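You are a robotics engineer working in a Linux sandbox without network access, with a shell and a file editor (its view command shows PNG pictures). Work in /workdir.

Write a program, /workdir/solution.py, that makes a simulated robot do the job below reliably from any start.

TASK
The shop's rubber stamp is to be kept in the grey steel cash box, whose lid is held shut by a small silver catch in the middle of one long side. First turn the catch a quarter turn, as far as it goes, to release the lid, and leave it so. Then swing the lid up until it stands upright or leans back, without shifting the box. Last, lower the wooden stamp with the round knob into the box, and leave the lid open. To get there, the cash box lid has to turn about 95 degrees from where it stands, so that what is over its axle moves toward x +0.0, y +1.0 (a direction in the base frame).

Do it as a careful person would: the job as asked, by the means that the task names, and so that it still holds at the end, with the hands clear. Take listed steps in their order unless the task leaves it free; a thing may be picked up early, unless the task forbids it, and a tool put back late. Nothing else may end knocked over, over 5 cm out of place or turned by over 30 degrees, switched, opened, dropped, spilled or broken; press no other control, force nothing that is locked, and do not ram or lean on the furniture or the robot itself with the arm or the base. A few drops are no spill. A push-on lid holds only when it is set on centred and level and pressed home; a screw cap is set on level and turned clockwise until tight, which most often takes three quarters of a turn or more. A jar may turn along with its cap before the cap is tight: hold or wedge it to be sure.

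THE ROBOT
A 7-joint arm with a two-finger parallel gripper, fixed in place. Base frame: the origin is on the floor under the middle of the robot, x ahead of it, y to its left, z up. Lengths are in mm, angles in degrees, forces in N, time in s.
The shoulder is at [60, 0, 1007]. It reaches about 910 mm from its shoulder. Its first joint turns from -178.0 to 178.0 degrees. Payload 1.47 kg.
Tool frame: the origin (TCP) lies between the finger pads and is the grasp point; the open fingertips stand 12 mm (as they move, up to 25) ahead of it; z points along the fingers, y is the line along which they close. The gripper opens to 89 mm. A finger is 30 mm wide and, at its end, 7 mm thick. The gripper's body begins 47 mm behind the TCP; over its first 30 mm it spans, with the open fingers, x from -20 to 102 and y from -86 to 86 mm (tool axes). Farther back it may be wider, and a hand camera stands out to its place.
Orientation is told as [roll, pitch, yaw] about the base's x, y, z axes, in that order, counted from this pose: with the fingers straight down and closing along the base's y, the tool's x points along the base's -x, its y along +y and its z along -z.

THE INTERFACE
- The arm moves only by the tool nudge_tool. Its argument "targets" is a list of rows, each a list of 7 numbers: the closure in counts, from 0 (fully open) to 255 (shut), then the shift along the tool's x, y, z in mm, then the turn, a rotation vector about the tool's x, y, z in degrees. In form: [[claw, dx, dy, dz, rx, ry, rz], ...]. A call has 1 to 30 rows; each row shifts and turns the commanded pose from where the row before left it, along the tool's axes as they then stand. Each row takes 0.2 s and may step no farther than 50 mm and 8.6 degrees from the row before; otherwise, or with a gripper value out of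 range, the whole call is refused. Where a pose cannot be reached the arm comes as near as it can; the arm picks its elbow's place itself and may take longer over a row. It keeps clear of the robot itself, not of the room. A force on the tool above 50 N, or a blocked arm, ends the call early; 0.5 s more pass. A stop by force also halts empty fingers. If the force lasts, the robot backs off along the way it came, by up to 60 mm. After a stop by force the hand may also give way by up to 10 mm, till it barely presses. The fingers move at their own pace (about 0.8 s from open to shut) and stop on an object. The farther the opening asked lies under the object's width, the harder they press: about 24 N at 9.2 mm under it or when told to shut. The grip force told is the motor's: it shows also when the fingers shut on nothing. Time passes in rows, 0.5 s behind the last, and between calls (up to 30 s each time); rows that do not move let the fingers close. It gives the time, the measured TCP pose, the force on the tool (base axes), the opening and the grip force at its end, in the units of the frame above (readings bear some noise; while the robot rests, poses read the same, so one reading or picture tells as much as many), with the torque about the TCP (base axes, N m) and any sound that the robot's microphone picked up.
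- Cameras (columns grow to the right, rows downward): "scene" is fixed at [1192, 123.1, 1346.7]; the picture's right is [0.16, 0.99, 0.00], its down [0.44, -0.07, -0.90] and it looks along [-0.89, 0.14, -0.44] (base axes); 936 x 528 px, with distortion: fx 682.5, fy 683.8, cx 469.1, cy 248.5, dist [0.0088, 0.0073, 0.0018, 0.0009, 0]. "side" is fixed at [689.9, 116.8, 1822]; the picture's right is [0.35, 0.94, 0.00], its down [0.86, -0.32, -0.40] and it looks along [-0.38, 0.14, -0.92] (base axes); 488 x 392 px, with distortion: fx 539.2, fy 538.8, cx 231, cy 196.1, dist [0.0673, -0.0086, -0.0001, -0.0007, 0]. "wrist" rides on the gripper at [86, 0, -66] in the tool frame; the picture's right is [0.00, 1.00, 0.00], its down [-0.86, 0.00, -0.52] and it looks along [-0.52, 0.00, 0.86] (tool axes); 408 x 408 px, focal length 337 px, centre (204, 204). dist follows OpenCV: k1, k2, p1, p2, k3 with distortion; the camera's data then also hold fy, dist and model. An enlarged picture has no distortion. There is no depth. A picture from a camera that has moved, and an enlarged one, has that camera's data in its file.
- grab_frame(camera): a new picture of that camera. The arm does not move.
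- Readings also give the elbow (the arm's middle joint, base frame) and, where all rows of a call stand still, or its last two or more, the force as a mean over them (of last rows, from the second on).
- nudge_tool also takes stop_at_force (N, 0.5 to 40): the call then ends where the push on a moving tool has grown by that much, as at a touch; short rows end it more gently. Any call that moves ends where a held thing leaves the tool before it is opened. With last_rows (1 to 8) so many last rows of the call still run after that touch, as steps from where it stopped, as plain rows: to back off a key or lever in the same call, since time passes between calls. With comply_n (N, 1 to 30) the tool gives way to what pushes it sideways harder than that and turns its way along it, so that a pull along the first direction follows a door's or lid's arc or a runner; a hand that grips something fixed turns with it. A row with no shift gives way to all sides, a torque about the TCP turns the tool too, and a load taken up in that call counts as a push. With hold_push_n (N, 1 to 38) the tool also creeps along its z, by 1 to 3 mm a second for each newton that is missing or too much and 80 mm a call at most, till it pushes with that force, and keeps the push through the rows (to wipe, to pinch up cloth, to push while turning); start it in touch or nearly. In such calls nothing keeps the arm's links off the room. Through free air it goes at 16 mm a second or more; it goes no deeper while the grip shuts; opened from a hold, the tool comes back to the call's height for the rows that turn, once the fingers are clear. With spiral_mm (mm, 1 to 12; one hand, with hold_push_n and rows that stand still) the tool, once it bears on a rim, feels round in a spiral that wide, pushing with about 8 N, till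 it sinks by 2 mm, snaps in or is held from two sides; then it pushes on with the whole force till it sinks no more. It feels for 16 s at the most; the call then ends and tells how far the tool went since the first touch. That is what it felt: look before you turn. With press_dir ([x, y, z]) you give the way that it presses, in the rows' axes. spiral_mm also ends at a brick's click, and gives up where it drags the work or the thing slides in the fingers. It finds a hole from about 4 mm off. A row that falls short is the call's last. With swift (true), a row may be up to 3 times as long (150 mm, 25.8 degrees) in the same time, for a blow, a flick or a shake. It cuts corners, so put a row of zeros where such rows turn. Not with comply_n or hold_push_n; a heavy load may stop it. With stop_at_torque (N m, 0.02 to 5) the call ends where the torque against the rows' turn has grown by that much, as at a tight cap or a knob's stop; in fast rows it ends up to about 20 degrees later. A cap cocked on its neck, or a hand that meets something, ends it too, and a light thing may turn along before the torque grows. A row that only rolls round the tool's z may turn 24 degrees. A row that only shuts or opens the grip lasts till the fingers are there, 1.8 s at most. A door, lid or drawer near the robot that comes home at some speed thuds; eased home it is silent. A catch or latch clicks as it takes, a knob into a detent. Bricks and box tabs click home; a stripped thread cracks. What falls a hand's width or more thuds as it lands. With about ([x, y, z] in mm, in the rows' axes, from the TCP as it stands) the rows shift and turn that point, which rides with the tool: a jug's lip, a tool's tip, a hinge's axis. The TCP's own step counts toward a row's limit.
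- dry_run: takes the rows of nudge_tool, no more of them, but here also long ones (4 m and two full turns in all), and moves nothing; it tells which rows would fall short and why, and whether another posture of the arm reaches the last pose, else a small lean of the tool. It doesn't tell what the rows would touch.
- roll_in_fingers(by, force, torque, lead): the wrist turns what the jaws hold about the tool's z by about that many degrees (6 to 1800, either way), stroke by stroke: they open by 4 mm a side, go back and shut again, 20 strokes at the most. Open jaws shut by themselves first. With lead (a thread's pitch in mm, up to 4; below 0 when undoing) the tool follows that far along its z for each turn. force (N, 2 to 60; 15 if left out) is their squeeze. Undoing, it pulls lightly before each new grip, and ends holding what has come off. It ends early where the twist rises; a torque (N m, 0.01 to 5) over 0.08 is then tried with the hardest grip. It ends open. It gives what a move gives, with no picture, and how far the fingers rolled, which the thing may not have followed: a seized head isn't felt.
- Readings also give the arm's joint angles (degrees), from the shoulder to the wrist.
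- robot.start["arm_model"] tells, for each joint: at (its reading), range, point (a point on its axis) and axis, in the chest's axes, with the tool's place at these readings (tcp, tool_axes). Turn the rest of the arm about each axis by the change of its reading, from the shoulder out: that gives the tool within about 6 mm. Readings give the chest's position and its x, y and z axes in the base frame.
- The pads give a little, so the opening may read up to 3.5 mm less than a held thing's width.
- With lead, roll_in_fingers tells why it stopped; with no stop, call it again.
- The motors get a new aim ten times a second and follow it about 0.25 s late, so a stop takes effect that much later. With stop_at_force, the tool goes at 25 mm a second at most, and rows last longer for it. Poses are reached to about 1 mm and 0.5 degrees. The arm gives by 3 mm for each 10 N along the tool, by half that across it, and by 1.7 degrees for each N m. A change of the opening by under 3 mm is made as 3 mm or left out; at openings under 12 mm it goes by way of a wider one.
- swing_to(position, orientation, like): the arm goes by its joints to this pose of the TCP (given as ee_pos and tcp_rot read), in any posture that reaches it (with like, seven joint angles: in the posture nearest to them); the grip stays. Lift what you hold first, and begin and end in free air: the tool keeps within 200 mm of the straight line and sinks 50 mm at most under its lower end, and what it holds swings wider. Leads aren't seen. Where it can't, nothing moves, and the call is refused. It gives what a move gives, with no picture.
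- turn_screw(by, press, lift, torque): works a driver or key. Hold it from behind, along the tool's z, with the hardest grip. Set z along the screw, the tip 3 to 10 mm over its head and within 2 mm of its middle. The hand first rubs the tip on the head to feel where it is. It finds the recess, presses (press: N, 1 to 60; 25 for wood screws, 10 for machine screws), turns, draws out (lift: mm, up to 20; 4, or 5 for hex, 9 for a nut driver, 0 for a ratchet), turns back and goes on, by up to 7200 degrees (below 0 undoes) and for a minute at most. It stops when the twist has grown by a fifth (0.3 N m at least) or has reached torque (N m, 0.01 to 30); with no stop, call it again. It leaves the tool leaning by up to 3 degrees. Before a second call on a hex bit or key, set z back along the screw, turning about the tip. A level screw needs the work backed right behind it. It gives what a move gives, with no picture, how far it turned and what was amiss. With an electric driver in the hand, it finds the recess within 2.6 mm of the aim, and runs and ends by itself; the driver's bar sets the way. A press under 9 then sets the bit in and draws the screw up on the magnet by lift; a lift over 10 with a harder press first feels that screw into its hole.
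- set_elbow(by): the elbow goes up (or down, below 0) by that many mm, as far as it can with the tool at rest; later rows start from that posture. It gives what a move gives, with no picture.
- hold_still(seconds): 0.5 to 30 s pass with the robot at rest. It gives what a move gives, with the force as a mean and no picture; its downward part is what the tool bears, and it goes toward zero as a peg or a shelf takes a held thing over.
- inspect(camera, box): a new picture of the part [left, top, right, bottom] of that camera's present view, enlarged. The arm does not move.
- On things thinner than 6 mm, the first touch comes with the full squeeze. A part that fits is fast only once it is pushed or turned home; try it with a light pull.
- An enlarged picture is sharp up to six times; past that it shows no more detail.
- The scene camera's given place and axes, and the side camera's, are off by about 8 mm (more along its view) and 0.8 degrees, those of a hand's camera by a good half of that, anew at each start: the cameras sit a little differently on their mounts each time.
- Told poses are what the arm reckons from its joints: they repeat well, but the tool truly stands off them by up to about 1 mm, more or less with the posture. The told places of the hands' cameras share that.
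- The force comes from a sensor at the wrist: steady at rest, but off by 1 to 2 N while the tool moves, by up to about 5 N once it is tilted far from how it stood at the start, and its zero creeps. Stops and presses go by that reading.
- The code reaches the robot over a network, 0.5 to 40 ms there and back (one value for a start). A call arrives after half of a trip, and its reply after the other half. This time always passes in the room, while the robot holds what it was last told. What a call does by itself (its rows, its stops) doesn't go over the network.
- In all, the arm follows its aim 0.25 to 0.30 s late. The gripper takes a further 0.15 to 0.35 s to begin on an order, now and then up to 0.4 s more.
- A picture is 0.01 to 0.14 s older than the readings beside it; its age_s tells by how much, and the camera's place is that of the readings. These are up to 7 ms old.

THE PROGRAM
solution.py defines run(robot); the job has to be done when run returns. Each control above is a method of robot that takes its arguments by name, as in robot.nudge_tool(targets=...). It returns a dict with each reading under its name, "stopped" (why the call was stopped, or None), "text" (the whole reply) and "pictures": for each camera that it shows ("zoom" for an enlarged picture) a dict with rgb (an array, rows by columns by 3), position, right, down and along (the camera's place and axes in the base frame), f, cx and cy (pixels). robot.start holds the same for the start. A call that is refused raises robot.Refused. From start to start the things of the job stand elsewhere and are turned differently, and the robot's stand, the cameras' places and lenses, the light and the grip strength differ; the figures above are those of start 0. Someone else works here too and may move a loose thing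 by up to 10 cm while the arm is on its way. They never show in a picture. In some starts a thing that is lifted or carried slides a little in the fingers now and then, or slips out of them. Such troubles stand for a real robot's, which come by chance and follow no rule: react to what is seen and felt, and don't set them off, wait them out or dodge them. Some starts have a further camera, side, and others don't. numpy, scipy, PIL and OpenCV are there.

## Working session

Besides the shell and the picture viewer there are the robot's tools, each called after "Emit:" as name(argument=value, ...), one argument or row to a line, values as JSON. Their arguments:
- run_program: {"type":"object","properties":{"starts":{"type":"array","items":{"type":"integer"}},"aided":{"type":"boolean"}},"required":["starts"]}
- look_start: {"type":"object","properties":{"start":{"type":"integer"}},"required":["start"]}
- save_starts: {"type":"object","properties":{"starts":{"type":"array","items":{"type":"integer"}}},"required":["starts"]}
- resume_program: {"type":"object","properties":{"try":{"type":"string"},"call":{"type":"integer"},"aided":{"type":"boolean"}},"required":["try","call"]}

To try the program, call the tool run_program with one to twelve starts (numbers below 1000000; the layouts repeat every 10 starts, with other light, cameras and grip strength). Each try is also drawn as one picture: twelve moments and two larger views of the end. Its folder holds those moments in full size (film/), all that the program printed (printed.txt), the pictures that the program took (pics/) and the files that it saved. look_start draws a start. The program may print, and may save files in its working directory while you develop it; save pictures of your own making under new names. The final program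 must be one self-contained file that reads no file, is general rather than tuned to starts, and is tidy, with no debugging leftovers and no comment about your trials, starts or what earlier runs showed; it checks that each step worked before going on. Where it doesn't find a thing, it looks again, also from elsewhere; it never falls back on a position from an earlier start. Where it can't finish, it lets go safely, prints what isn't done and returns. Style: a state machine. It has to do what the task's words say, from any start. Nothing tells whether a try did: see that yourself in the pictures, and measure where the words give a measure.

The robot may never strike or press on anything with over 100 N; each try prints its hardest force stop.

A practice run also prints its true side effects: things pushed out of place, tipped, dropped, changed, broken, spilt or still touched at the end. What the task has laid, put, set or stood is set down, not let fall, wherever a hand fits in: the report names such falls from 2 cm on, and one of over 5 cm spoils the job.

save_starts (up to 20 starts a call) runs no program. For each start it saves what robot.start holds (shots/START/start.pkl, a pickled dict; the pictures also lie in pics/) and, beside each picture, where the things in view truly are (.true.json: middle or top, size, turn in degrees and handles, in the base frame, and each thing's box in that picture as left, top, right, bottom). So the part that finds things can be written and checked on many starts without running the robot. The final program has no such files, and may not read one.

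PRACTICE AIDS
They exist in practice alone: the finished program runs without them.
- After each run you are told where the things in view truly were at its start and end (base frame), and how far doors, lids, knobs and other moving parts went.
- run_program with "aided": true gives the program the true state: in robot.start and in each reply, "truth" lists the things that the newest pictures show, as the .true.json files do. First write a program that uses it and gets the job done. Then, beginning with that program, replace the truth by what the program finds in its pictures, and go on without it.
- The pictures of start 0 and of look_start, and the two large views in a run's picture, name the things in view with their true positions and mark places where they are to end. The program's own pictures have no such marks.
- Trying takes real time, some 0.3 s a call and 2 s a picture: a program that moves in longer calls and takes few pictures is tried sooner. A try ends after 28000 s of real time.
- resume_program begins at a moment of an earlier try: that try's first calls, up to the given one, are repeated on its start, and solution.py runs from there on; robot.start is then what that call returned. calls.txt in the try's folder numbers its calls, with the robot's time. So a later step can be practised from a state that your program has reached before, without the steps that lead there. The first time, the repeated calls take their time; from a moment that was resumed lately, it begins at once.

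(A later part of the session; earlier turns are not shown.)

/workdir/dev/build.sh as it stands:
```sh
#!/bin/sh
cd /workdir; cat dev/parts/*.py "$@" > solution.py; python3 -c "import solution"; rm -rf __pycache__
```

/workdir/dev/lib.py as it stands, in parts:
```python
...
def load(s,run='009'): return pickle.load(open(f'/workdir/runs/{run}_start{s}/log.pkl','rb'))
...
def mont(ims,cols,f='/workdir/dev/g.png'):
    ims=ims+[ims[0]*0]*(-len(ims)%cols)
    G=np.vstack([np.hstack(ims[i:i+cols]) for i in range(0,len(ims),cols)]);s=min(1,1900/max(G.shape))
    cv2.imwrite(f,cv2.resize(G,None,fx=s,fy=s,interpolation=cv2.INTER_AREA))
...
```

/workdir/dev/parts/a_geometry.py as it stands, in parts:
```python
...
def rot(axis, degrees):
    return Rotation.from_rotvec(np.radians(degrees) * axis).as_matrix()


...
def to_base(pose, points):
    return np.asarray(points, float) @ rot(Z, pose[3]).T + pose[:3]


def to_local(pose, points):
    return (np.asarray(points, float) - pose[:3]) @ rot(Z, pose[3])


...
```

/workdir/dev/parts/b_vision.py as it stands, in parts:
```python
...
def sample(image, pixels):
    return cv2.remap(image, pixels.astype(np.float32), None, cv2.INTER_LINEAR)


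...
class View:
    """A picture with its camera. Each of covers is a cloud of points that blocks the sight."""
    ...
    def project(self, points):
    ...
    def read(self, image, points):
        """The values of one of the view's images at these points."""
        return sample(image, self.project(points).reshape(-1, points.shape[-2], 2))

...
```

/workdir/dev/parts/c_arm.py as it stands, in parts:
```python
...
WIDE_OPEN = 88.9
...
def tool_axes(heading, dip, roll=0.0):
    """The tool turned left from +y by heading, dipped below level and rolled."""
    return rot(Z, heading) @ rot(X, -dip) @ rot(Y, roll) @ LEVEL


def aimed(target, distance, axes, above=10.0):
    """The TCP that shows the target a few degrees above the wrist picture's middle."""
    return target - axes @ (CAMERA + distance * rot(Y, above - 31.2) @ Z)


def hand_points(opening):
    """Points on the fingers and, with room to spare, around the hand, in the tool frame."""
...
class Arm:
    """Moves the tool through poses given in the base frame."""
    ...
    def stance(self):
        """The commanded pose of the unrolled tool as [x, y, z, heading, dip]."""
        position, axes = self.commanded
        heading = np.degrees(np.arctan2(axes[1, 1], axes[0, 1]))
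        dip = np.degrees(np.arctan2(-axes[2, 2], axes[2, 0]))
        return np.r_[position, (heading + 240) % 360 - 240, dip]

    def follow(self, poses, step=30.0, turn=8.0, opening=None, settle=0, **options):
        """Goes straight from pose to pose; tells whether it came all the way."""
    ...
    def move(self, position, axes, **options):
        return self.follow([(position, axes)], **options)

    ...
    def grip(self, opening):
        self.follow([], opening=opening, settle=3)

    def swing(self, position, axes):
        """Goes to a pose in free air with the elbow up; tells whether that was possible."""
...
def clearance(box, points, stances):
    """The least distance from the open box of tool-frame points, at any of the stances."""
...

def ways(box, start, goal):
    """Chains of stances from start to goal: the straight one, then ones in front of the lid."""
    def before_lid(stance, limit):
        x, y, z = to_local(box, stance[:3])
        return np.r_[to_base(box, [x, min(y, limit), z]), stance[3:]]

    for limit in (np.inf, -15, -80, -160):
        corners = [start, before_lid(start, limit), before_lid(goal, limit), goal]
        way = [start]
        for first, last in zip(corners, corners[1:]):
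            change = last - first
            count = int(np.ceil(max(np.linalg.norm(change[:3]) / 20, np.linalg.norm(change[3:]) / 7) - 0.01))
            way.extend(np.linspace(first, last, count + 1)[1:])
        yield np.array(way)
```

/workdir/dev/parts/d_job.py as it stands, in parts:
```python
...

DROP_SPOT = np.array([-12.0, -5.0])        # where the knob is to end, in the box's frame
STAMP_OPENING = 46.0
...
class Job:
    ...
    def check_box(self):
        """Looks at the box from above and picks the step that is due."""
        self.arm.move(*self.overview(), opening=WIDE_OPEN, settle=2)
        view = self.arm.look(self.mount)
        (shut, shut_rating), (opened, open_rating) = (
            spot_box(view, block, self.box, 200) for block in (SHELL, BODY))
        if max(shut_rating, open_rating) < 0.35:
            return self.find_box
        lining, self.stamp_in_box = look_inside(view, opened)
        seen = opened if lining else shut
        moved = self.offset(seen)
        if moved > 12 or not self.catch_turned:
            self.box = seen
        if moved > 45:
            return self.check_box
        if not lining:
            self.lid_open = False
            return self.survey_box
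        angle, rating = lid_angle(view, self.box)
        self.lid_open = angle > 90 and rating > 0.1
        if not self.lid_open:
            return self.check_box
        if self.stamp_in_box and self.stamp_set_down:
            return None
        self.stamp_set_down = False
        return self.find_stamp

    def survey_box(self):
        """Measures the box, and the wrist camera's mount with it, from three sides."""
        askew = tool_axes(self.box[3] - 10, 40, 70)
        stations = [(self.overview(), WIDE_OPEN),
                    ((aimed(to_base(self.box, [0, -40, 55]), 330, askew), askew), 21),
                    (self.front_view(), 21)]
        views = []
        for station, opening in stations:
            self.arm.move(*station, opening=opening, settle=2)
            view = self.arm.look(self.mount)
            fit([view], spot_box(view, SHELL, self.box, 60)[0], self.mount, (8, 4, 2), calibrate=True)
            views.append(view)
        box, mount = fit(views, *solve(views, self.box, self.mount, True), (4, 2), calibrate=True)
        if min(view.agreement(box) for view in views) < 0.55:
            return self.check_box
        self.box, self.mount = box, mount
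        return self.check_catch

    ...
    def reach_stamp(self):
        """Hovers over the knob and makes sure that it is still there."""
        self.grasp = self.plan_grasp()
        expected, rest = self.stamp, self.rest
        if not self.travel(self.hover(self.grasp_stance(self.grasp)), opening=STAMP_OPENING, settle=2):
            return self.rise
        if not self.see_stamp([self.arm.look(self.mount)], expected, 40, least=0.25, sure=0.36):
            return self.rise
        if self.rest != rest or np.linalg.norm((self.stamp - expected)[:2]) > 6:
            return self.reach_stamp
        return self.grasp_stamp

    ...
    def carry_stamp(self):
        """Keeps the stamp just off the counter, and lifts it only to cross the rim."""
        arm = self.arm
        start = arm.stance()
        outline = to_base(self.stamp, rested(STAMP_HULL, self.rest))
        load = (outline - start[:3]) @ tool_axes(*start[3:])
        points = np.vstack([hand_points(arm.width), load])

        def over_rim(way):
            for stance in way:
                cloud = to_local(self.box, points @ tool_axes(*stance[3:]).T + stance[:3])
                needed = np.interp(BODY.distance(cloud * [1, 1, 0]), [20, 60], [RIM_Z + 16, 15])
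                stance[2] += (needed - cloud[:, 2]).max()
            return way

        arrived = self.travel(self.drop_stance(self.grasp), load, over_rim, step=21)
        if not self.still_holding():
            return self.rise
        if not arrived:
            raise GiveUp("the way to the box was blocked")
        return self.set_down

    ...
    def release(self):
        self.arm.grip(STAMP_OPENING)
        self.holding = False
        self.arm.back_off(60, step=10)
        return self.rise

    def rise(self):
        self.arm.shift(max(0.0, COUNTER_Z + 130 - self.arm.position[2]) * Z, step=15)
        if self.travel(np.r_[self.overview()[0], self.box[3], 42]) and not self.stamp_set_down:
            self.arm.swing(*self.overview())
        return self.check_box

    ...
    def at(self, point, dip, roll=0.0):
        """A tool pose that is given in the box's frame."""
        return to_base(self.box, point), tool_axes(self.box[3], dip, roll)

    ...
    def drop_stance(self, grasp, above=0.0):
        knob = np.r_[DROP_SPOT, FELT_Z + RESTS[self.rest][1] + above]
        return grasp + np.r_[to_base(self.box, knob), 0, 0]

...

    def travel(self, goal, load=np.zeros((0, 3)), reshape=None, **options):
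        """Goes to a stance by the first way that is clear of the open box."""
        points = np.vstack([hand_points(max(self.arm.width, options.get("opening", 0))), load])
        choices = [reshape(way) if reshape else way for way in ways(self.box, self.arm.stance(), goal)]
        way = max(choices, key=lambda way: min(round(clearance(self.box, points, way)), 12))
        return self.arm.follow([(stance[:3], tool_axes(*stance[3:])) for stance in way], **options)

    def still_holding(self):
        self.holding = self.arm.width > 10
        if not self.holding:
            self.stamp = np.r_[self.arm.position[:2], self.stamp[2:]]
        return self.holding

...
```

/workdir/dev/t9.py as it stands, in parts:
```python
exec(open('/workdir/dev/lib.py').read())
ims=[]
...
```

View /workdir/dev/g.png

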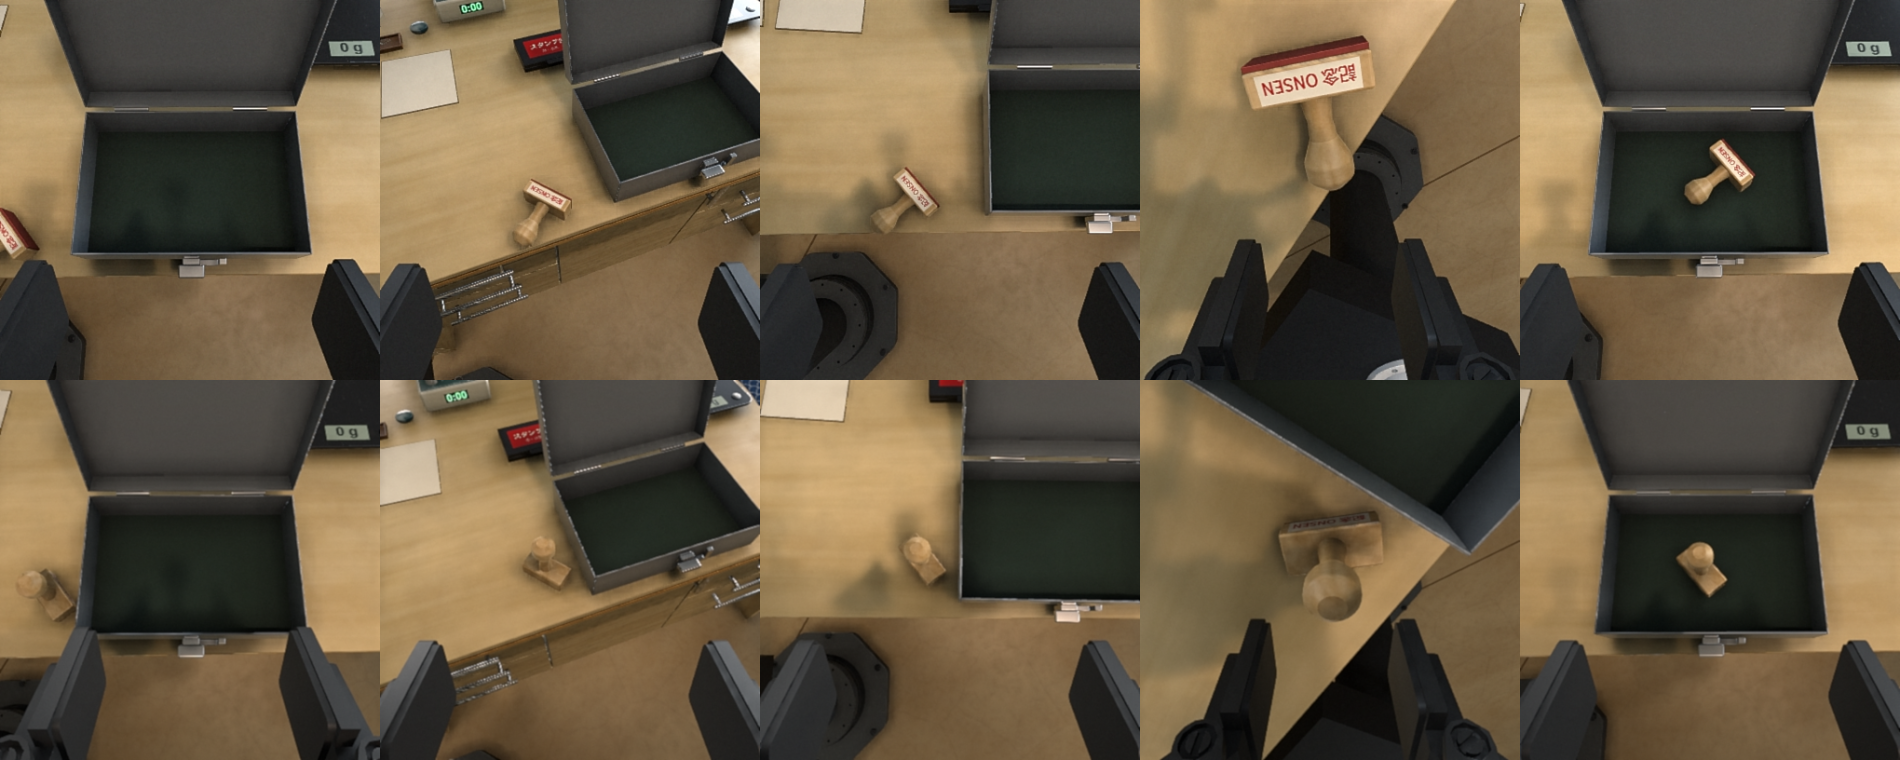

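```bash
cd /workdir && python3 - <<'E'
p='/workdir/dev/parts/c_arm.py';s=open(p).read()
a=s.index('def ways')
s=s[:a]+'''def way_by(box, start, goal, lane):
    """Stances from start to goal along the line y = lane of the box's frame; straight without one."""
    corners = [start, goal]
    if lane is not None:
        across = np.r_[rot(Z, box[3]) @ Y, 0, 0]
        corners[1:1] = [end + across * (lane - to_local(box, end[:3])[1]) for end in (start, goal)]
    way = [start]
    for first, last in zip(corners, corners[1:]):
        change = last - first
        count = int(np.ceil(max(np.linalg.norm(change[:3]) / 20, np.linalg.norm(change[3:]) / 7) - 0.01))
        way.extend(np.linspace(first, last, count + 1)[1:])
    return np.array(way)
'''
open(p,'w').write(s)
p='/workdir/dev/parts/d_job.py';s=open(p).read()
a=s.index('    def travel');b=s.index('    def still_holding')
s=s[:a]+'''    def travel(self, goal, opening):
        """Takes the empty hand to a stance, around the open box if need be."""
        ways = [way_by(self.box, self.arm.stance(), goal, lane) for lane in (None, -15, -80, -160)]
        points = hand_points(max(self.arm.width, opening))
        return self.take_clear_way(ways, points, opening=opening, settle=2)

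    def take_clear_way(self, ways, points, **options):
        """Follows the first of the ways that leaves room to the box, or else the roomiest."""
        way = max(ways, key=lambda way: min(round(clearance(self.box, points, way)), 12))
        return self.arm.follow([(stance[:3], tool_axes(*stance[3:])) for stance in way], **options)

'''+s[b:]
s=s.replace("opening=WIDE_OPEN, settle=2)\n                views","WIDE_OPEN)\n                views")
s=s.replace("opening=STAMP_OPENING, settle=2)","STAMP_OPENING)")
s=s.replace("self.box[3], 42]) and","self.box[3], 42], WIDE_OPEN) and")
s=s.replace('''        arrived = self.travel(self.drop_stance(self.grasp), load, over_rim, step=21)
''','''        goal = self.drop_stance(self.grasp)
        lanes = to_local(self.box, goal[:3])[1] - np.array([0, 20, 45])
        ways = [over_rim(way_by(self.box, start, goal, lane)) for lane in lanes]
        arrived = self.take_clear_way(ways, points, step=21)
''')
s=s.replace('"""Keeps the stamp just off the counter, and lifts it only to cross the rim."""','"""Keeps the stamp low and far from the counter\'s edge, and lifts it only to cross the rim."""')
s=s.replace("np.array([-12.0, -5.0]) ","np.array([-12.0, 0.0])  ")
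open(p,'w').write(s)
E
cat > dev/probe_part.py <<'E'

def run(robot):
    import pickle,re
    arm=Arm(robot);S=View(robot.start['pictures']['scene']);L=[]
    arm.swing(np.array([560,100,1000.]),tool_axes(0,45))
    R=tool_axes(np.degrees(np.arctan2(S.eye[1]-100,S.eye[0]-560))-90,90);arm.move(np.array([560,100,1000.]),R)
    for w in (6,21):
        arm.grip(w);u,v=S.project(arm.position+30*Z)
        p=list(robot.inspect(camera='scene',box=[int(u-110),int(max(0,v-110)),int(u+110),int(v+110)])['pictures'].values())[0]
        L.append(dict(pic=p,p=arm.position,R=arm.axes,w=arm.width))
    pickle.dump(L,open('log.pkl','wb'))
    for x,y,yaw in product((450,660),(300,490),(-18,18)):
        box=np.array([x,y,800.,yaw]);at=lambda p,d,r=0:(to_base(box,p),tool_axes(yaw,d,r))
        ok=arm.swing(*at([0,-125,280],42))
        ask=tool_axes(yaw-10,40,70)
        seq=[(aimed(to_base(box,[0,-40,55]),330,ask),ask),at([0,-260,90],8),at([0,-175,36],0),at([0,-120,36],0),at([0,-120,36],0,92),at([0,-260,90],8),at([-57,-215,59],0,90),at([-57,-112,59],0,90),at([-57,-60,190],36,90),at([-57,62,252],72,90),at([-57,130,231],60,90),at([-57,110,266],60,90),at([0,-125,280],42)]
        p,A=arm.commanded;rows=[]
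        for q,B in seq: rows.append([100,*((q-p)@A).tolist(),*np.degrees(Rotation.from_matrix(A.T@B).as_rotvec()).tolist()]);p,A=q,B
        try: t=robot.dry_run(targets=rows)['text']
        except robot.Refused as e: t=str(e)
        print(x,y,yaw,ok,t[:420].replace('\n',' '))
E
dev/build.sh dev/probe_part.py
```

```text
(no output)
```

Emit:
run_program(
  starts=[7],
  aided=true,
)

```text
start 7: the program ran to its end; ended at 20 s after 22 calls; force stops 0; side effects: none; picture: runs/013_start7/film.png
truly, at the start (base frame, mm): cash box catch middle [468.0, 368.0, 844.0], turned to 0.0 degrees (shut 0.0, open 90.0); cash box lid middle [473.0, 458.0, 876.0], turned to -0.0 degrees (shut 0.0, open 105.0); souvenir stamp middle [219.0, 460.0, 839.0], turned -17.0 degrees
truly, at the end (base frame, mm): cash box catch middle [468.0, 368.0, 844.0], turned to 0.0 degrees (shut 0.0, open 90.0); cash box lid middle [473.0, 458.0, 876.0], turned to -0.0 degrees (shut 0.0, open 105.0); souvenir stamp middle [219.0, 460.0, 839.0], turned -17.0 degrees; cash box middle [475.0, 462.0, 828.0], turned -6.0 degrees; parcel scale tare button middle [820.0, 629.0, 819.0], slid to -0.0 (shut 0.0, open 2.0); ink pad lid middle [425.0, 662.0, 815.0], turned to -0.0 degrees (shut 0.0, open 120.0); ink pad middle [425.0, 665.0, 806.0], turned 0.0 degrees
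truly, parts that move: cash box catch turns from 0 (shut) to 90 (open) degrees: 0 at the start, 0 to 0 on the way, 0 at the end; cash box lid turns from 0 (shut) to 105 (open) degrees: -0 at the start, -0 to -0 on the way, -0 at the end; ink pad lid turns from 0 (shut) to 120 (open) degrees: -0 at the start, -0 to -0 on the way, -0 at the end; parcel scale tare button slides from 0 (shut) to 2 (open) mm: -0 at the start, -0 to -0 on the way, -0 at the end
450 300 -18 True every row is in reach
450 300 18 True every row is in reach
450 490 -18 True every row is in reach
450 490 18 True every row is in reach
660 300 -18 True every row is in reach
660 300 18 False would fall short: row 2, 3, 4, 5, 6, 7, 13 (row 2: the arm is stretched; short by 71.0 mm and 42.0 degrees; no clear posture reaches the last pose from here; it does with the tool turned by [3.0, -10.0, -11.0] degrees about the base axes)
660 490 -18 True would fall short: row 10, 11, 12, 13 (row 10: the arm is stretched; short by 32.0 mm and 8.0 degrees; another posture of the arm reaches the last pose)
660 490 18 False would fall short: row 2, 3, 4, 5, 6, 7, 10, 11, 12, 13 (row 2: the arm is stretched; short by 36.0 mm and 21.0 degrees; no clear posture reaches the last pose from here; it does with the tool turned by [25.0, -7.0, -16.0] degrees about the base axes)
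```

```bash
cd /workdir && dev/build.sh && cat > dev/t10.py <<'E'
exec(open('/workdir/dev/lib.py').read())
ims=[]
for l in load(7,'013'):
    v=View(l['pic']);a,z=np.meshgrid(np.arange(-100,100,.25),np.arange(-130,60,.25))
    im=sample(v.picture['rgb'],v.project(np.dstack([a*0,a,z])@l['R'].T+l['p']))[...,::-1].copy()
    im=(255*(im/255)**.6).astype(np.uint8)
    for k in range(-120,60,20): cv2.line(im,(0,(k+130)*4),(800,(k+130)*4),(0,0,255));cv2.putText(im,str(k),(0,(k+130)*4),0,.5,(0,0,255))
    for k in range(-80,100,20): cv2.line(im,((k+100)*4,0),((k+100)*4,760),(0,0,255));cv2.putText(im,str(k),((k+100)*4,12),0,.5,(0,0,255))
    ims.append(im)
mont(ims,2)
E
python3 dev/t10.py
```

```text
(no output)
```

View /workdir/dev/g.png

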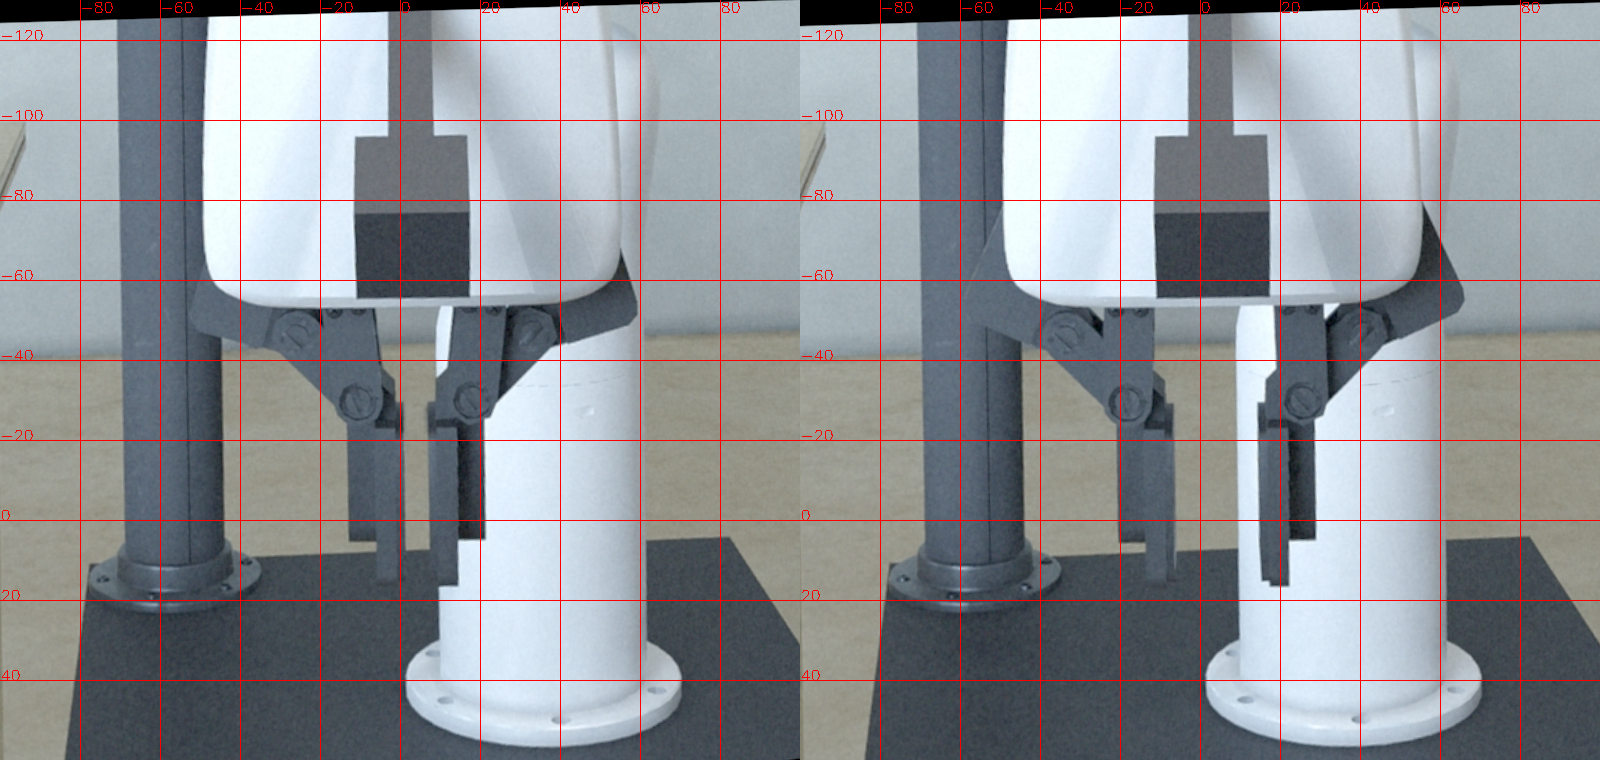

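```bash
cd /workdir && wc -l solution.py && cat solution.py | sed -n 1,520p
```

```text
901 solution.py
"""Unlatch the cash box, swing its lid open and set the stamp down inside.

Lengths are in mm and angles in degrees. A pose is [x, y, z, yaw] in the base
frame. The box's own frame has its origin under the box's middle, x along the
long side, y toward the hinge and z up.
"""
from itertools import combinations, product

import cv2
import numpy as np
from scipy.optimize import least_squares
from scipy.spatial.transform import Rotation

X, Y, Z = np.eye(3)
COUNTER_Z = 800.0


# ---------------------------------------------------------------- geometry

def rot(axis, degrees):
    return Rotation.from_rotvec(np.radians(degrees) * axis).as_matrix()


def unit(vectors):
    return vectors / (np.linalg.norm(vectors, axis=-1, keepdims=True) + 1e-9)


def to_base(pose, points):
    return np.asarray(points, float) @ rot(Z, pose[3]).T + pose[:3]


def to_local(pose, points):
    return (np.asarray(points, float) - pose[:3]) @ rot(Z, pose[3])


def around(middle, reach, step):
    """Evenly spaced values from middle - reach to middle + reach."""
    count = int(reach / step)
    return middle + step * np.arange(-count, count + 1)


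class Block:
    """A cuboid between two corners, which may be turned about a pivot."""

    def __init__(self, low, high, turn=np.eye(3), pivot=np.zeros(3)):
        self.half = np.subtract(high, low) / 2
        self.middle = pivot + turn @ (np.add(high, low) / 2 - pivot)
        self.turn = turn

    def edges(self, eye, spacing):
        """Rows [point, direction] along the edges that face the eye."""
        seen_from = (eye - self.middle) @ self.turn
        margin = 0.02 * np.linalg.norm(seen_from)
        rows = []
        for (i, j), (a, b) in product(combinations(range(3), 2), product((-1, 1), repeat=2)):
            if max(a * seen_from[i] - self.half[i], b * seen_from[j] - self.half[j]) < margin:
                continue
            k = 3 - i - j
            count = max(1, round(2 * self.half[k] / spacing))
            points = np.zeros((count, 3))
            points[:, i], points[:, j] = a, b
            points[:, k] = (2 * np.arange(count) + 1) / count - 1
            points = (points * self.half) @ self.turn.T + self.middle
            rows.append(np.c_[points, np.tile(self.turn[:, k], (count, 1))])
        return np.vstack(rows)

    def hides(self, eye, points):
        """Which of the points lie behind the block, seen from the eye."""
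        origin = (eye - self.middle) @ self.turn
        ray = (points - eye) @ self.turn + 1e-9
        near, far = (-self.half - origin) / ray, (self.half - origin) / ray
        enter, leave = np.minimum(near, far).max(1), np.maximum(near, far).min(1)
        return (enter < leave) & (enter < 1 - 0.5 / np.linalg.norm(ray, axis=1))

    def distance(self, points):
        """How far each point is outside the block; below 0 inside it."""
        beyond = np.abs((points - self.middle) @ self.turn) - self.half
        return np.linalg.norm(np.maximum(beyond, 0), axis=-1) + np.minimum(beyond.max(-1), 0)


# ------------------------------------------------- shapes of box and stamp

SHELL = Block([-124.5, -83.8, 0.9], [124.5, 83.8, 81.5])
RIM_Z = 54.3
FELT_Z = 4.0
BODY = Block([-124.5, -83.8, 0.9], [124.5, 83.8, RIM_Z])
HINGE = np.array([0.0, 86.0, 53.0])
FITTINGS = Block([-94, -100, 15], [30, -83, 75])     # the lip and the catch
LIP = Block([-87, -96, 56], [-27, -84, 62])
CATCH_PIVOT = np.array([0.0, -90.0, 36.0])
CATCH_PARTS = (([-3, -107, 23], [3, -96, 50]), ([-8, -96, 28], [13, -92, 45]),
               ([6, -96, 45], [13, -92, 64]), ([-8, -96, 64], [13, -92, 71]))

STAMP_BASE = Block([-31, -15, 0], [31, 15, 23])
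HANDLE_Z = np.array([23, 37, 46, 60, 70, 78.0])
HANDLE_RADIUS = np.array([9, 7.2, 7.8, 13.7, 14.2, 7.5])
HANDLE_CORE = (Block([-7, -7, 23], [7, 7, 55]), Block([-12, -12, 54], [12, 12, 76]))
KNOB_Z = 65.0
STAMP_HULL = np.array([*product((-31, 31), (-15, 15), (0, 23)), *product((-10, 10), (-10, 10), [78.0])])
STAMP_WOOD = np.array([[0, 0, 72], [8, 0, 65], [-8, 0, 65], [0, 8, 65], [0, -8, 65],
                       [0, 0, 52], [0, 0, 40], [0, 0, 28.0]])
# The ways in which the stamp can rest: its turn and the height of its knob.
RESTS = {"upright": (np.eye(3), KNOB_Z),
         "on its side": (rot(X, 91), 14.2),
         "on its end": (rot(Y, 111), 15.0)}


def lid_block(angle):
    return Block([-124.5, -83.8, RIM_Z], [124.5, 83.8, 81.5], rot(X, -angle), HINGE)


def shut_box_edges(eye):
    """Rows [point, direction, is the seam] along the edges that the eye sees."""
    outline = SHELL.edges(eye, 6)
    seam = [[x, -SHELL.half[1], RIM_Z, *X, 1] for x in around(0, 120, 6)]
    rows = np.vstack([np.c_[outline, np.zeros(len(outline))], seam])
    return rows[~FITTINGS.hides(eye, rows[:, :3])]


def catch_edges(eye, angle):
    parts = [Block(low, high, rot(Y, angle), CATCH_PIVOT) for low, high in CATCH_PARTS]
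    rows = np.vstack([part.edges(eye, 3) for part in parts])
    return rows[~np.any([part.hides(eye, rows[:, :3]) for part in parts], axis=0)]


def rested(points, rest):
    """Where points of the stamp are as it rests with its knob over the origin."""
    turn, height = RESTS[rest]
    return (points - KNOB_Z * Z) @ turn.T + height * Z


def stamp_edges(eye, rest):
    turn, height = RESTS[rest]
    eye = (eye - height * Z) @ turn + KNOB_Z * Z
    base = STAMP_BASE.edges(eye, 5)
    for core in HANDLE_CORE:
        base = base[~core.hides(eye, base[:, :3])]

    # The handle's outline is that of its rings, taken across the line of sight.
    sight = unit(KNOB_Z * Z - eye)
    across = unit(np.cross(sight, Z))
    angles = np.linspace(-2.0, 2.0, 17)[:, None]
    outward = np.sin(angles) * across + np.cos(angles) * np.cross(across, sight)
    rings = HANDLE_RADIUS[:, None, None] * unit(outward * [1, 1, 0]) + HANDLE_Z[:, None, None] * Z
    outermost = (rings * outward).sum(2).argmax(0)
    crown = np.c_[rings[outermost, np.arange(len(angles))], np.cross(outward, sight)]
    heights = np.arange(26, 60, 3.5)
    flanks = []
    for side in (-across, across):
        line = np.outer(np.interp(heights, HANDLE_Z, HANDLE_RADIUS), side) + np.outer(heights, Z)
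        flanks.append(np.c_[line, unit(np.gradient(line, axis=0))])
    flanks = np.vstack(flanks)
    flanks = flanks[np.linalg.norm(np.cross(flanks[:, :3] - KNOB_Z * Z, sight), axis=1) > 15]
    handle = np.vstack([crown, flanks])
    rows = np.vstack([base, handle[~STAMP_BASE.hides(eye, handle[:, :3])]])
    return np.c_[rested(rows[:, :3], rest), rows[:, 3:] @ turn.T]


# ------------------------------------------------------------------ vision

PLAY = np.array(list(product(around(0, 2, 1), repeat=3)), float)     # a known pose's error


def sample(image, pixels):
    return cv2.remap(image, pixels.astype(np.float32), None, cv2.INTER_LINEAR)


def blur(image, sigma):
    return cv2.GaussianBlur(image, (0, 0), sigma)


class View:
    """A picture with its camera. Each of covers is a cloud of points that blocks the sight."""

    def __init__(self, picture, mount=np.zeros(6), covers=()):
        self.picture = picture
        self.remount(mount)
        self.rgb = blur(np.asarray(picture["rgb"], np.float32), 0.8)
        self.usable = np.zeros(self.rgb.shape[:2], np.float32)
        self.usable[4:-4, 4:-4] = 1
        for points in covers:
            cv2.fillConvexPoly(self.usable, cv2.convexHull(self.project(points).astype(np.int32)), 0)
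        shade = np.log(self.rgb + 20)
        self.warmth = blur(shade[..., 0] - shade[..., 2], 2)
        red, yellow = shade[..., 0] - shade[..., 1], shade[..., 1] - shade[..., 2]
        self.wood = blur(np.clip((yellow - 0.06) / 0.08, 0, 1)
                         * (np.abs(red - 0.16) < 0.22) * (self.rgb[..., 1] > 50), 1)
        # Edge directions as doubled angles, so that either contrast counts alike,
        # less the direction that prevails around them.
        down, right = np.gradient(shade, axis=(0, 1))
        energy = (right ** 2 + down ** 2).sum(2)
        grain = np.dstack([(right ** 2 - down ** 2).sum(2), 2 * (right * down).sum(2)])
        grain /= (energy + 8 * np.percentile(energy, 30) + 1e-6)[..., None]
        self.grain = (grain - blur(grain, 14)) * self.usable[..., None]
        self.matches = None

    def remount(self, mount):
        """Corrects the told camera by a shift and a turn along its own axes."""
        axes = np.array([self.picture[key] for key in ("right", "down", "along")])
        self.eye = np.asarray(self.picture["position"]) + mount[:3] @ axes
        self.axes = Rotation.from_rotvec(np.radians(mount[3:])).as_matrix() @ axes

    def project(self, points):
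        lens = self.picture
        ahead = (points - self.eye) @ self.axes.T
        flat = np.clip(ahead[..., :2] / np.maximum(ahead[..., 2:], 1), -4, 4)
        if "dist" in lens:
            square = np.minimum((flat ** 2).sum(-1, keepdims=True), 1)
            flat = flat * (1 + lens["dist"][0] * square + lens["dist"][1] * square ** 2)
        return flat * [lens["f"], lens.get("fy", lens["f"])] + [lens["cx"] - 0.5, lens["cy"] - 0.5]

    def normals(self, pose, rows):
        """The pixels of a shape's rows and the directions across their edges."""
        pixels = self.project(to_base(pose, rows[:, :3]))
        along = unit(self.project(to_base(pose, rows[:, :3] + rows[:, 3:6])) - pixels)
        return pixels, along[:, ::-1] * [1, -1]

    def grey_score(self, block, pose, shifts):
        """For each shift, how much of the block's outline parts grey from wood."""
        eye = to_local(pose, self.eye)
        rows = block.edges(eye, 16)
        points = rows[:, :3]
        outward = unit(np.cross(rows[:, 3:], points - eye))
        outward *= 6 * np.sign((outward * (points - block.middle)).sum(1, keepdims=True))
        outline = ~block.hides(eye, eye + 9 * (points + outward / 6 - eye))
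        outer, inner = (self.project(to_base(pose, (points + side)[outline]) + shifts[:, None])
                        for side in (outward, -outward))
        step = np.tanh((sample(self.warmth, outer) - sample(self.warmth, inner)) / 0.3)
        return (step * sample(self.usable, outer) * sample(self.usable, inner)).mean(1)

    def edge_score(self, rows, pose, shifts=np.zeros((1, 3))):
        """For each shift, how well the picture's edges run along the rows (up to 1)."""
        _, across = self.normals(pose, rows)
        doubled = np.c_[across[:, 0] ** 2 - across[:, 1] ** 2, 2 * across[:, 0] * across[:, 1]]
        pixels = self.project(to_base(pose, rows[:, :3]) + shifts[:, None])
        return (sample(self.grain, pixels) * doubled).sum(2).mean(1)

    def read(self, image, points):
        """The values of one of the view's images at these points."""
        return sample(image, self.project(points).reshape(-1, points.shape[-2], 2))

    def match(self, pose, reach):
        """Pairs the shut box's points with the strongest edge within reach pixels of each."""
        rows = shut_box_edges(to_local(pose, self.eye))
        pixels, across = self.normals(pose, rows)
        offsets = around(0, reach + 2, 0.125)
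        rays = pixels[:, None] + offsets[:, None] * across[:, None]
        along = (across[:, ::-1] * [1, -1])[:, None]
        profile = np.mean([sample(self.rgb, rays + k * along) for k in around(0, 3, 1.5)], 0)
        profile /= profile.mean(1, keepdims=True) + 20
        change = profile[:, 22:-10] - profile[:, 10:-22]
        step = np.hypot(change.mean(2), 2 * (change[..., 0] - change[..., 2]))
        line = (profile[:, 32:] + profile[:, :-32] - 2 * profile[:, 16:-16]).mean(2)
        strength = np.where(rows[:, 6:] > 0, line, step) * sample(self.usable, rays[:, 16:-16])
        found = offsets[16:-16][strength.argmax(1)]
        in_sight = sample(self.usable, pixels[None])[0] > 0.9
        good = in_sight & (np.abs(found) < reach) & (strength.max(1) > 0.04)
        targets = pixels + found[:, None] * across
        self.matches = rows[good, :3], targets[good], across[good], in_sight.sum()

    def misfit(self, pose):
        points, targets, across, _ = self.matches
        return ((self.project(to_base(pose, points)) - targets) * across).sum(1)

    def agreement(self, pose):
        """The share of the box's points in sight that lie on their edge."""
        return (np.abs(self.misfit(pose)) < 1.3).sum() / max(self.matches[3], 30)


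def search(score, middle, reach, step, yaws, keep=6):
    """The pose near middle that score(pose, shifts) rates best, with its rating."""
    def best_near(pose, reach, step, yaws):
        shifts = np.array(list(product(around(0, reach, step), around(0, reach, step), [0])))
        scores = np.array([score(np.r_[pose[:3], yaw], shifts) for yaw in yaws])
        i, j = np.unravel_index(scores.argmax(), scores.shape)
        return np.r_[pose[:3] + shifts[j], yaws[i]], scores[i, j]

    tile, yaw_step = 21 * step, yaws[1] - yaws[0]
    tiles = around(0, reach + tile / 2, tile)
    coarse = [best_near(middle[:3] + [x, y, 0], min(reach, 10 * step), step, yaws)
              for x, y in product(tiles, tiles)]
    fine = []
    for pose, rating in sorted(coarse, key=lambda found: -found[1])[:keep]:
        for scale in (1, 1 / 3):
            pose, rating = best_near(pose, 1.4 * step * scale, step * scale / 3,
                                     around(pose[3], 1.1 * yaw_step * scale, yaw_step * scale / 3))
        fine.append((pose, rating))
    return max(fine, key=lambda found: found[1])


def spot_box(view, block, middle, reach):
    """The rough pose of the box, with its rating."""
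    return search(lambda pose, shifts: view.grey_score(block, pose, shifts),
                  middle, reach, 9, around(0, 48, 6), keep=3)


def spot_stamp(views, middle, reach, rest):
    """The pose of the stamp, were it to rest in this way, with its rating."""
    def score(pose, shifts):
        inner = to_base(pose, rested(STAMP_WOOD, rest)) + shifts[:, None]
        total = np.zeros(len(shifts))
        for view in views:
            wooden = view.read(view.wood, inner).mean(1)
            if wooden.max() > 0.5:
                rows = stamp_edges(to_local(pose, view.eye), rest)
                total += wooden ** 2 * view.edge_score(rows, pose, shifts)
        return total / len(views)

    step = np.clip(np.linalg.norm(views[0].eye - middle[:3]) / 130, 1.5, 3)
    return search(score, middle, reach, step, np.arange(0, 180 if rest == "upright" else 360, 10.0))


def catch_angle(view, pose):
    """How far the catch is turned, with the rating of that angle."""
    eye, angles = to_local(pose, view.eye), np.arange(-15, 106, 3)
    scores = [view.edge_score(catch_edges(eye, angle), pose, PLAY).max() for angle in angles]
    return angles[np.argmax(scores)], max(scores)


def lid_angle(view, pose):
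    """How far the raised lid is turned, with the rating of that angle."""
    eye, angles = to_local(pose, view.eye), np.arange(45, 121, 1.0)
    scores = [view.edge_score(lid_block(angle).edges(eye, 8), pose, PLAY).max() for angle in angles]
    return angles[np.argmax(scores)], max(scores)


def look_inside(view, pose):
    """Whether the dark lining shows, and whether something wooden is on it."""
    floor = to_base(pose, list(product(around(0, 114, 3), around(0, 75, 3), [30])))
    rim = to_base(pose, list(product((-145, 145), around(0, 75, 5), [0])))
    green = view.rgb[..., 1]
    lining = np.median(view.read(green, floor)) < 0.42 * np.percentile(view.read(green, rim), 75)
    return lining, lining and view.read(view.wood, floor).sum() * 3 ** 2 > 450


def solve(views, pose, mount, calibrate):
    """The box's pose, and with calibrate the camera's mount, that suit the views' matches."""
    start = np.r_[pose, mount]
    free = np.arange(10) if calibrate else np.array([0, 1, 3])

    def expand(values):
        full = start.copy()
        full[free] = values
        for view in views:
            view.remount(full[4:])
        return full

    def misfits(values):
        full = expand(values)
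        priors = [(full[:4] - pose) / 50, (full[2:3] - COUNTER_Z) / 3, full[4:7] / 16, full[7:]]
        return np.concatenate([view.misfit(full[:4]) for view in views] + priors)

    full = expand(least_squares(misfits, start[free], loss="soft_l1", f_scale=0.3).x)
    return full[:4], full[4:]


def fit(views, pose, mount, reaches, calibrate=False):
    """Draws the shut box onto the pictures' edges in ever closer passes."""
    for reach in reaches:
        for view in views:
            view.remount(mount)
            view.match(pose, reach)
        pose, mount = solve(views, pose, mount, calibrate)
    return pose, mount


# ----------------------------------------------------------------- the arm

POINTING_DOWN = np.diag([-1.0, 1.0, -1.0])     # the tool's axes at orientation [0, 0, 0]
LEVEL = np.array([Z, X, Y]).T                  # fingers toward +y, camera on top
CAMERA = np.array([86.0, 0.0, -66.0])
FINGERTIP = 24.7                               # ahead of the TCP with the jaws nearly shut
SHOULDER = np.array([60.0, 0.0, 1007.0])
WRIST_BEHIND_TCP = 247.0
WRIST_REACH = 705.0
ELBOW_UP = [20, 0, -5, 90, 45, 65, -105]
WIDE_OPEN = 88.9


class GiveUp(Exception):
    """The job can't go on."""


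def counts(opening):
    return int(round(np.interp(opening, [0, 7.2, 11.2, 21, 29.5, 36.5, 54.2, WIDE_OPEN],
                               [255, 235, 225, 195, 170, 150, 100, 0])))


def tool_axes(heading, dip, roll=0.0):
    """The tool turned left from +y by heading, dipped below level and rolled."""
    return rot(Z, heading) @ rot(X, -dip) @ rot(Y, roll) @ LEVEL


def aimed(target, distance, axes, above=10.0):
    """The TCP that shows the target a few degrees above the wrist picture's middle."""
    return target - axes @ (CAMERA + distance * rot(Y, above - 31.2) @ Z)


def hand_points(opening):
    """Points on the fingers and, with room to spare, around the hand, in the tool frame."""
    jaw, knuckle = opening / 2, 60 + opening / 3
    return np.array([
        *product(around(0, 15, 5), (-jaw - 8, -jaw, jaw, jaw + 8), (FINGERTIP, 10)),
        *product(around(0, 15, 5), (-jaw - 18, jaw + 18), (0, -15)),
        *product((-24, 0, 24), around(0, knuckle + 1, knuckle / 5), (-30, -55, -80)),
        *product((45, 65, 85, 108), (-34, 0, 34), (-42, -70, -100)),
        *product((-52, 0, 52), (-56, 0, 56), (-85, -130, -180, -230))], float)


class Arm:
    """Moves the tool through poses given in the base frame."""

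    def __init__(self, robot):
        self.robot = robot
        self.opening = robot.start["grip_width"]
        self.note(robot.start)
        self.commanded = self.position, self.axes

    def note(self, reply):
        self.position = np.array(reply["ee_pos"], float)
        self.axes = Rotation.from_euler("xyz", reply["tcp_rot"], degrees=True).as_matrix() @ POINTING_DOWN
        self.width = reply["grip_width"]
        self.force = np.array(reply.get("mean force", reply["wrist_force"]))
        self.torque = np.array(reply["torque"])

    def stance(self):
        """The commanded pose of the unrolled tool as [x, y, z, heading, dip]."""
        position, axes = self.commanded
        heading = np.degrees(np.arctan2(axes[1, 1], axes[0, 1]))
        dip = np.degrees(np.arctan2(-axes[2, 2], axes[2, 0]))
        return np.r_[position, (heading + 240) % 360 - 240, dip]

    def follow(self, poses, step=30.0, turn=8.0, opening=None, settle=0, **options):
        """Goes straight from pose to pose; tells whether it came all the way."""
        if opening is not None:
            self.opening = opening
        rows = []
        position, axes = self.commanded
        for goal, goal_axes in poses:
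            swing = Rotation.from_matrix(axes.T @ goal_axes).as_rotvec()
            count = int(max(np.linalg.norm(goal - position) / step,
                            np.degrees(np.linalg.norm(swing)) / turn)) + 1
            for _ in range(count):
                rows.append(np.r_[(goal - position) @ axes, np.degrees(swing)] / count)
                axes = axes @ Rotation.from_rotvec(swing / count).as_matrix()
            position = goal
        rows = [[counts(self.opening), *row.tolist()] for row in rows + [np.zeros(6)] * settle]
        for first in range(0, len(rows), 30):
            reply = self.robot.nudge_tool(targets=rows[first:first + 30], **options)
            self.note(reply)
            if reply["stopped"] or "out of reach" in reply["text"]:
                break
        else:
            if np.linalg.norm(self.position - position) < 8:
                self.commanded = position, axes
                return True
        self.commanded = self.position, self.axes
        return False

    def move(self, position, axes, **options):
        return self.follow([(position, axes)], **options)

    def shift(self, offset, **options):
        position, axes = self.commanded
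        return self.move(position + offset, axes, **options)

    def back_off(self, distance, **options):
        return self.shift(-distance * self.commanded[1][:, 2], **options)

    def grip(self, opening):
        self.follow([], opening=opening, settle=3)

    def swing(self, position, axes):
        """Goes to a pose in free air with the elbow up; tells whether that was possible."""
        orientation = Rotation.from_matrix(axes @ POINTING_DOWN).as_euler("xyz", degrees=True)
        try:
            self.note(self.robot.swing_to(position=position.tolist(),
                                          orientation=orientation.tolist(), like=ELBOW_UP))
        except self.robot.Refused:
            return False
        self.commanded = self.position, self.axes
        return True

    def look(self, mount):
        """A new wrist view, without the parts that the fingers cover."""
        picture = self.robot.grab_frame(camera="wrist")["pictures"]["wrist"]
        jaw, tip = self.width / 2, np.interp(self.width, [35, 50, WIDE_OPEN], [FINGERTIP, 22.5, 12])
        finger = np.array(list(product((-18, 20), (jaw - 4, jaw + 24), (-40, tip + 4))))
        return View(picture, mount, [finger * [1, side, 1] @ self.axes.T + self.position for side in (-1, 1)])


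# --------------------------------------------- ways around the open cash box

def clearance(box, points, stances):
    """The least distance from the open box of tool-frame points, at any of the stances."""
    walls = [Block([x - 2, -84, 0], [x + 2, 84, 56]) for x in (-123, 123)]
    walls += [Block([-125, y - 2, 0], [125, y + 2, 56]) for y in (-82, 82)]
    cloud = np.vstack([points @ tool_axes(*stance[3:]).T + stance[:3] for stance in stances])
    cloud = to_local(box, cloud)
    return min(block.distance(cloud).min() for block in (*walls, lid_block(100), lid_block(108)))


def within_reach(stance):
    wrist = stance[:3] - WRIST_BEHIND_TCP * tool_axes(*stance[3:])[:, 2]
    return np.linalg.norm(wrist - SHOULDER) < WRIST_REACH


def way_by(box, start, goal, lane):
    """Stances from start to goal along the line y = lane of the box's frame; straight without one."""
    corners = [start, goal]
    if lane is not None:
        across = np.r_[rot(Z, box[3]) @ Y, 0, 0]
        corners[1:1] = [end + across * (lane - to_local(box, end[:3])[1]) for end in (start, goal)]
    way = [start]
    for first, last in zip(corners, corners[1:]):
        change = last - first
        count = int(np.ceil(max(np.linalg.norm(change[:3]) / 20, np.linalg.norm(change[3:]) / 7) - 0.01))
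        way.extend(np.linspace(first, last, count + 1)[1:])
    return np.array(way)
```

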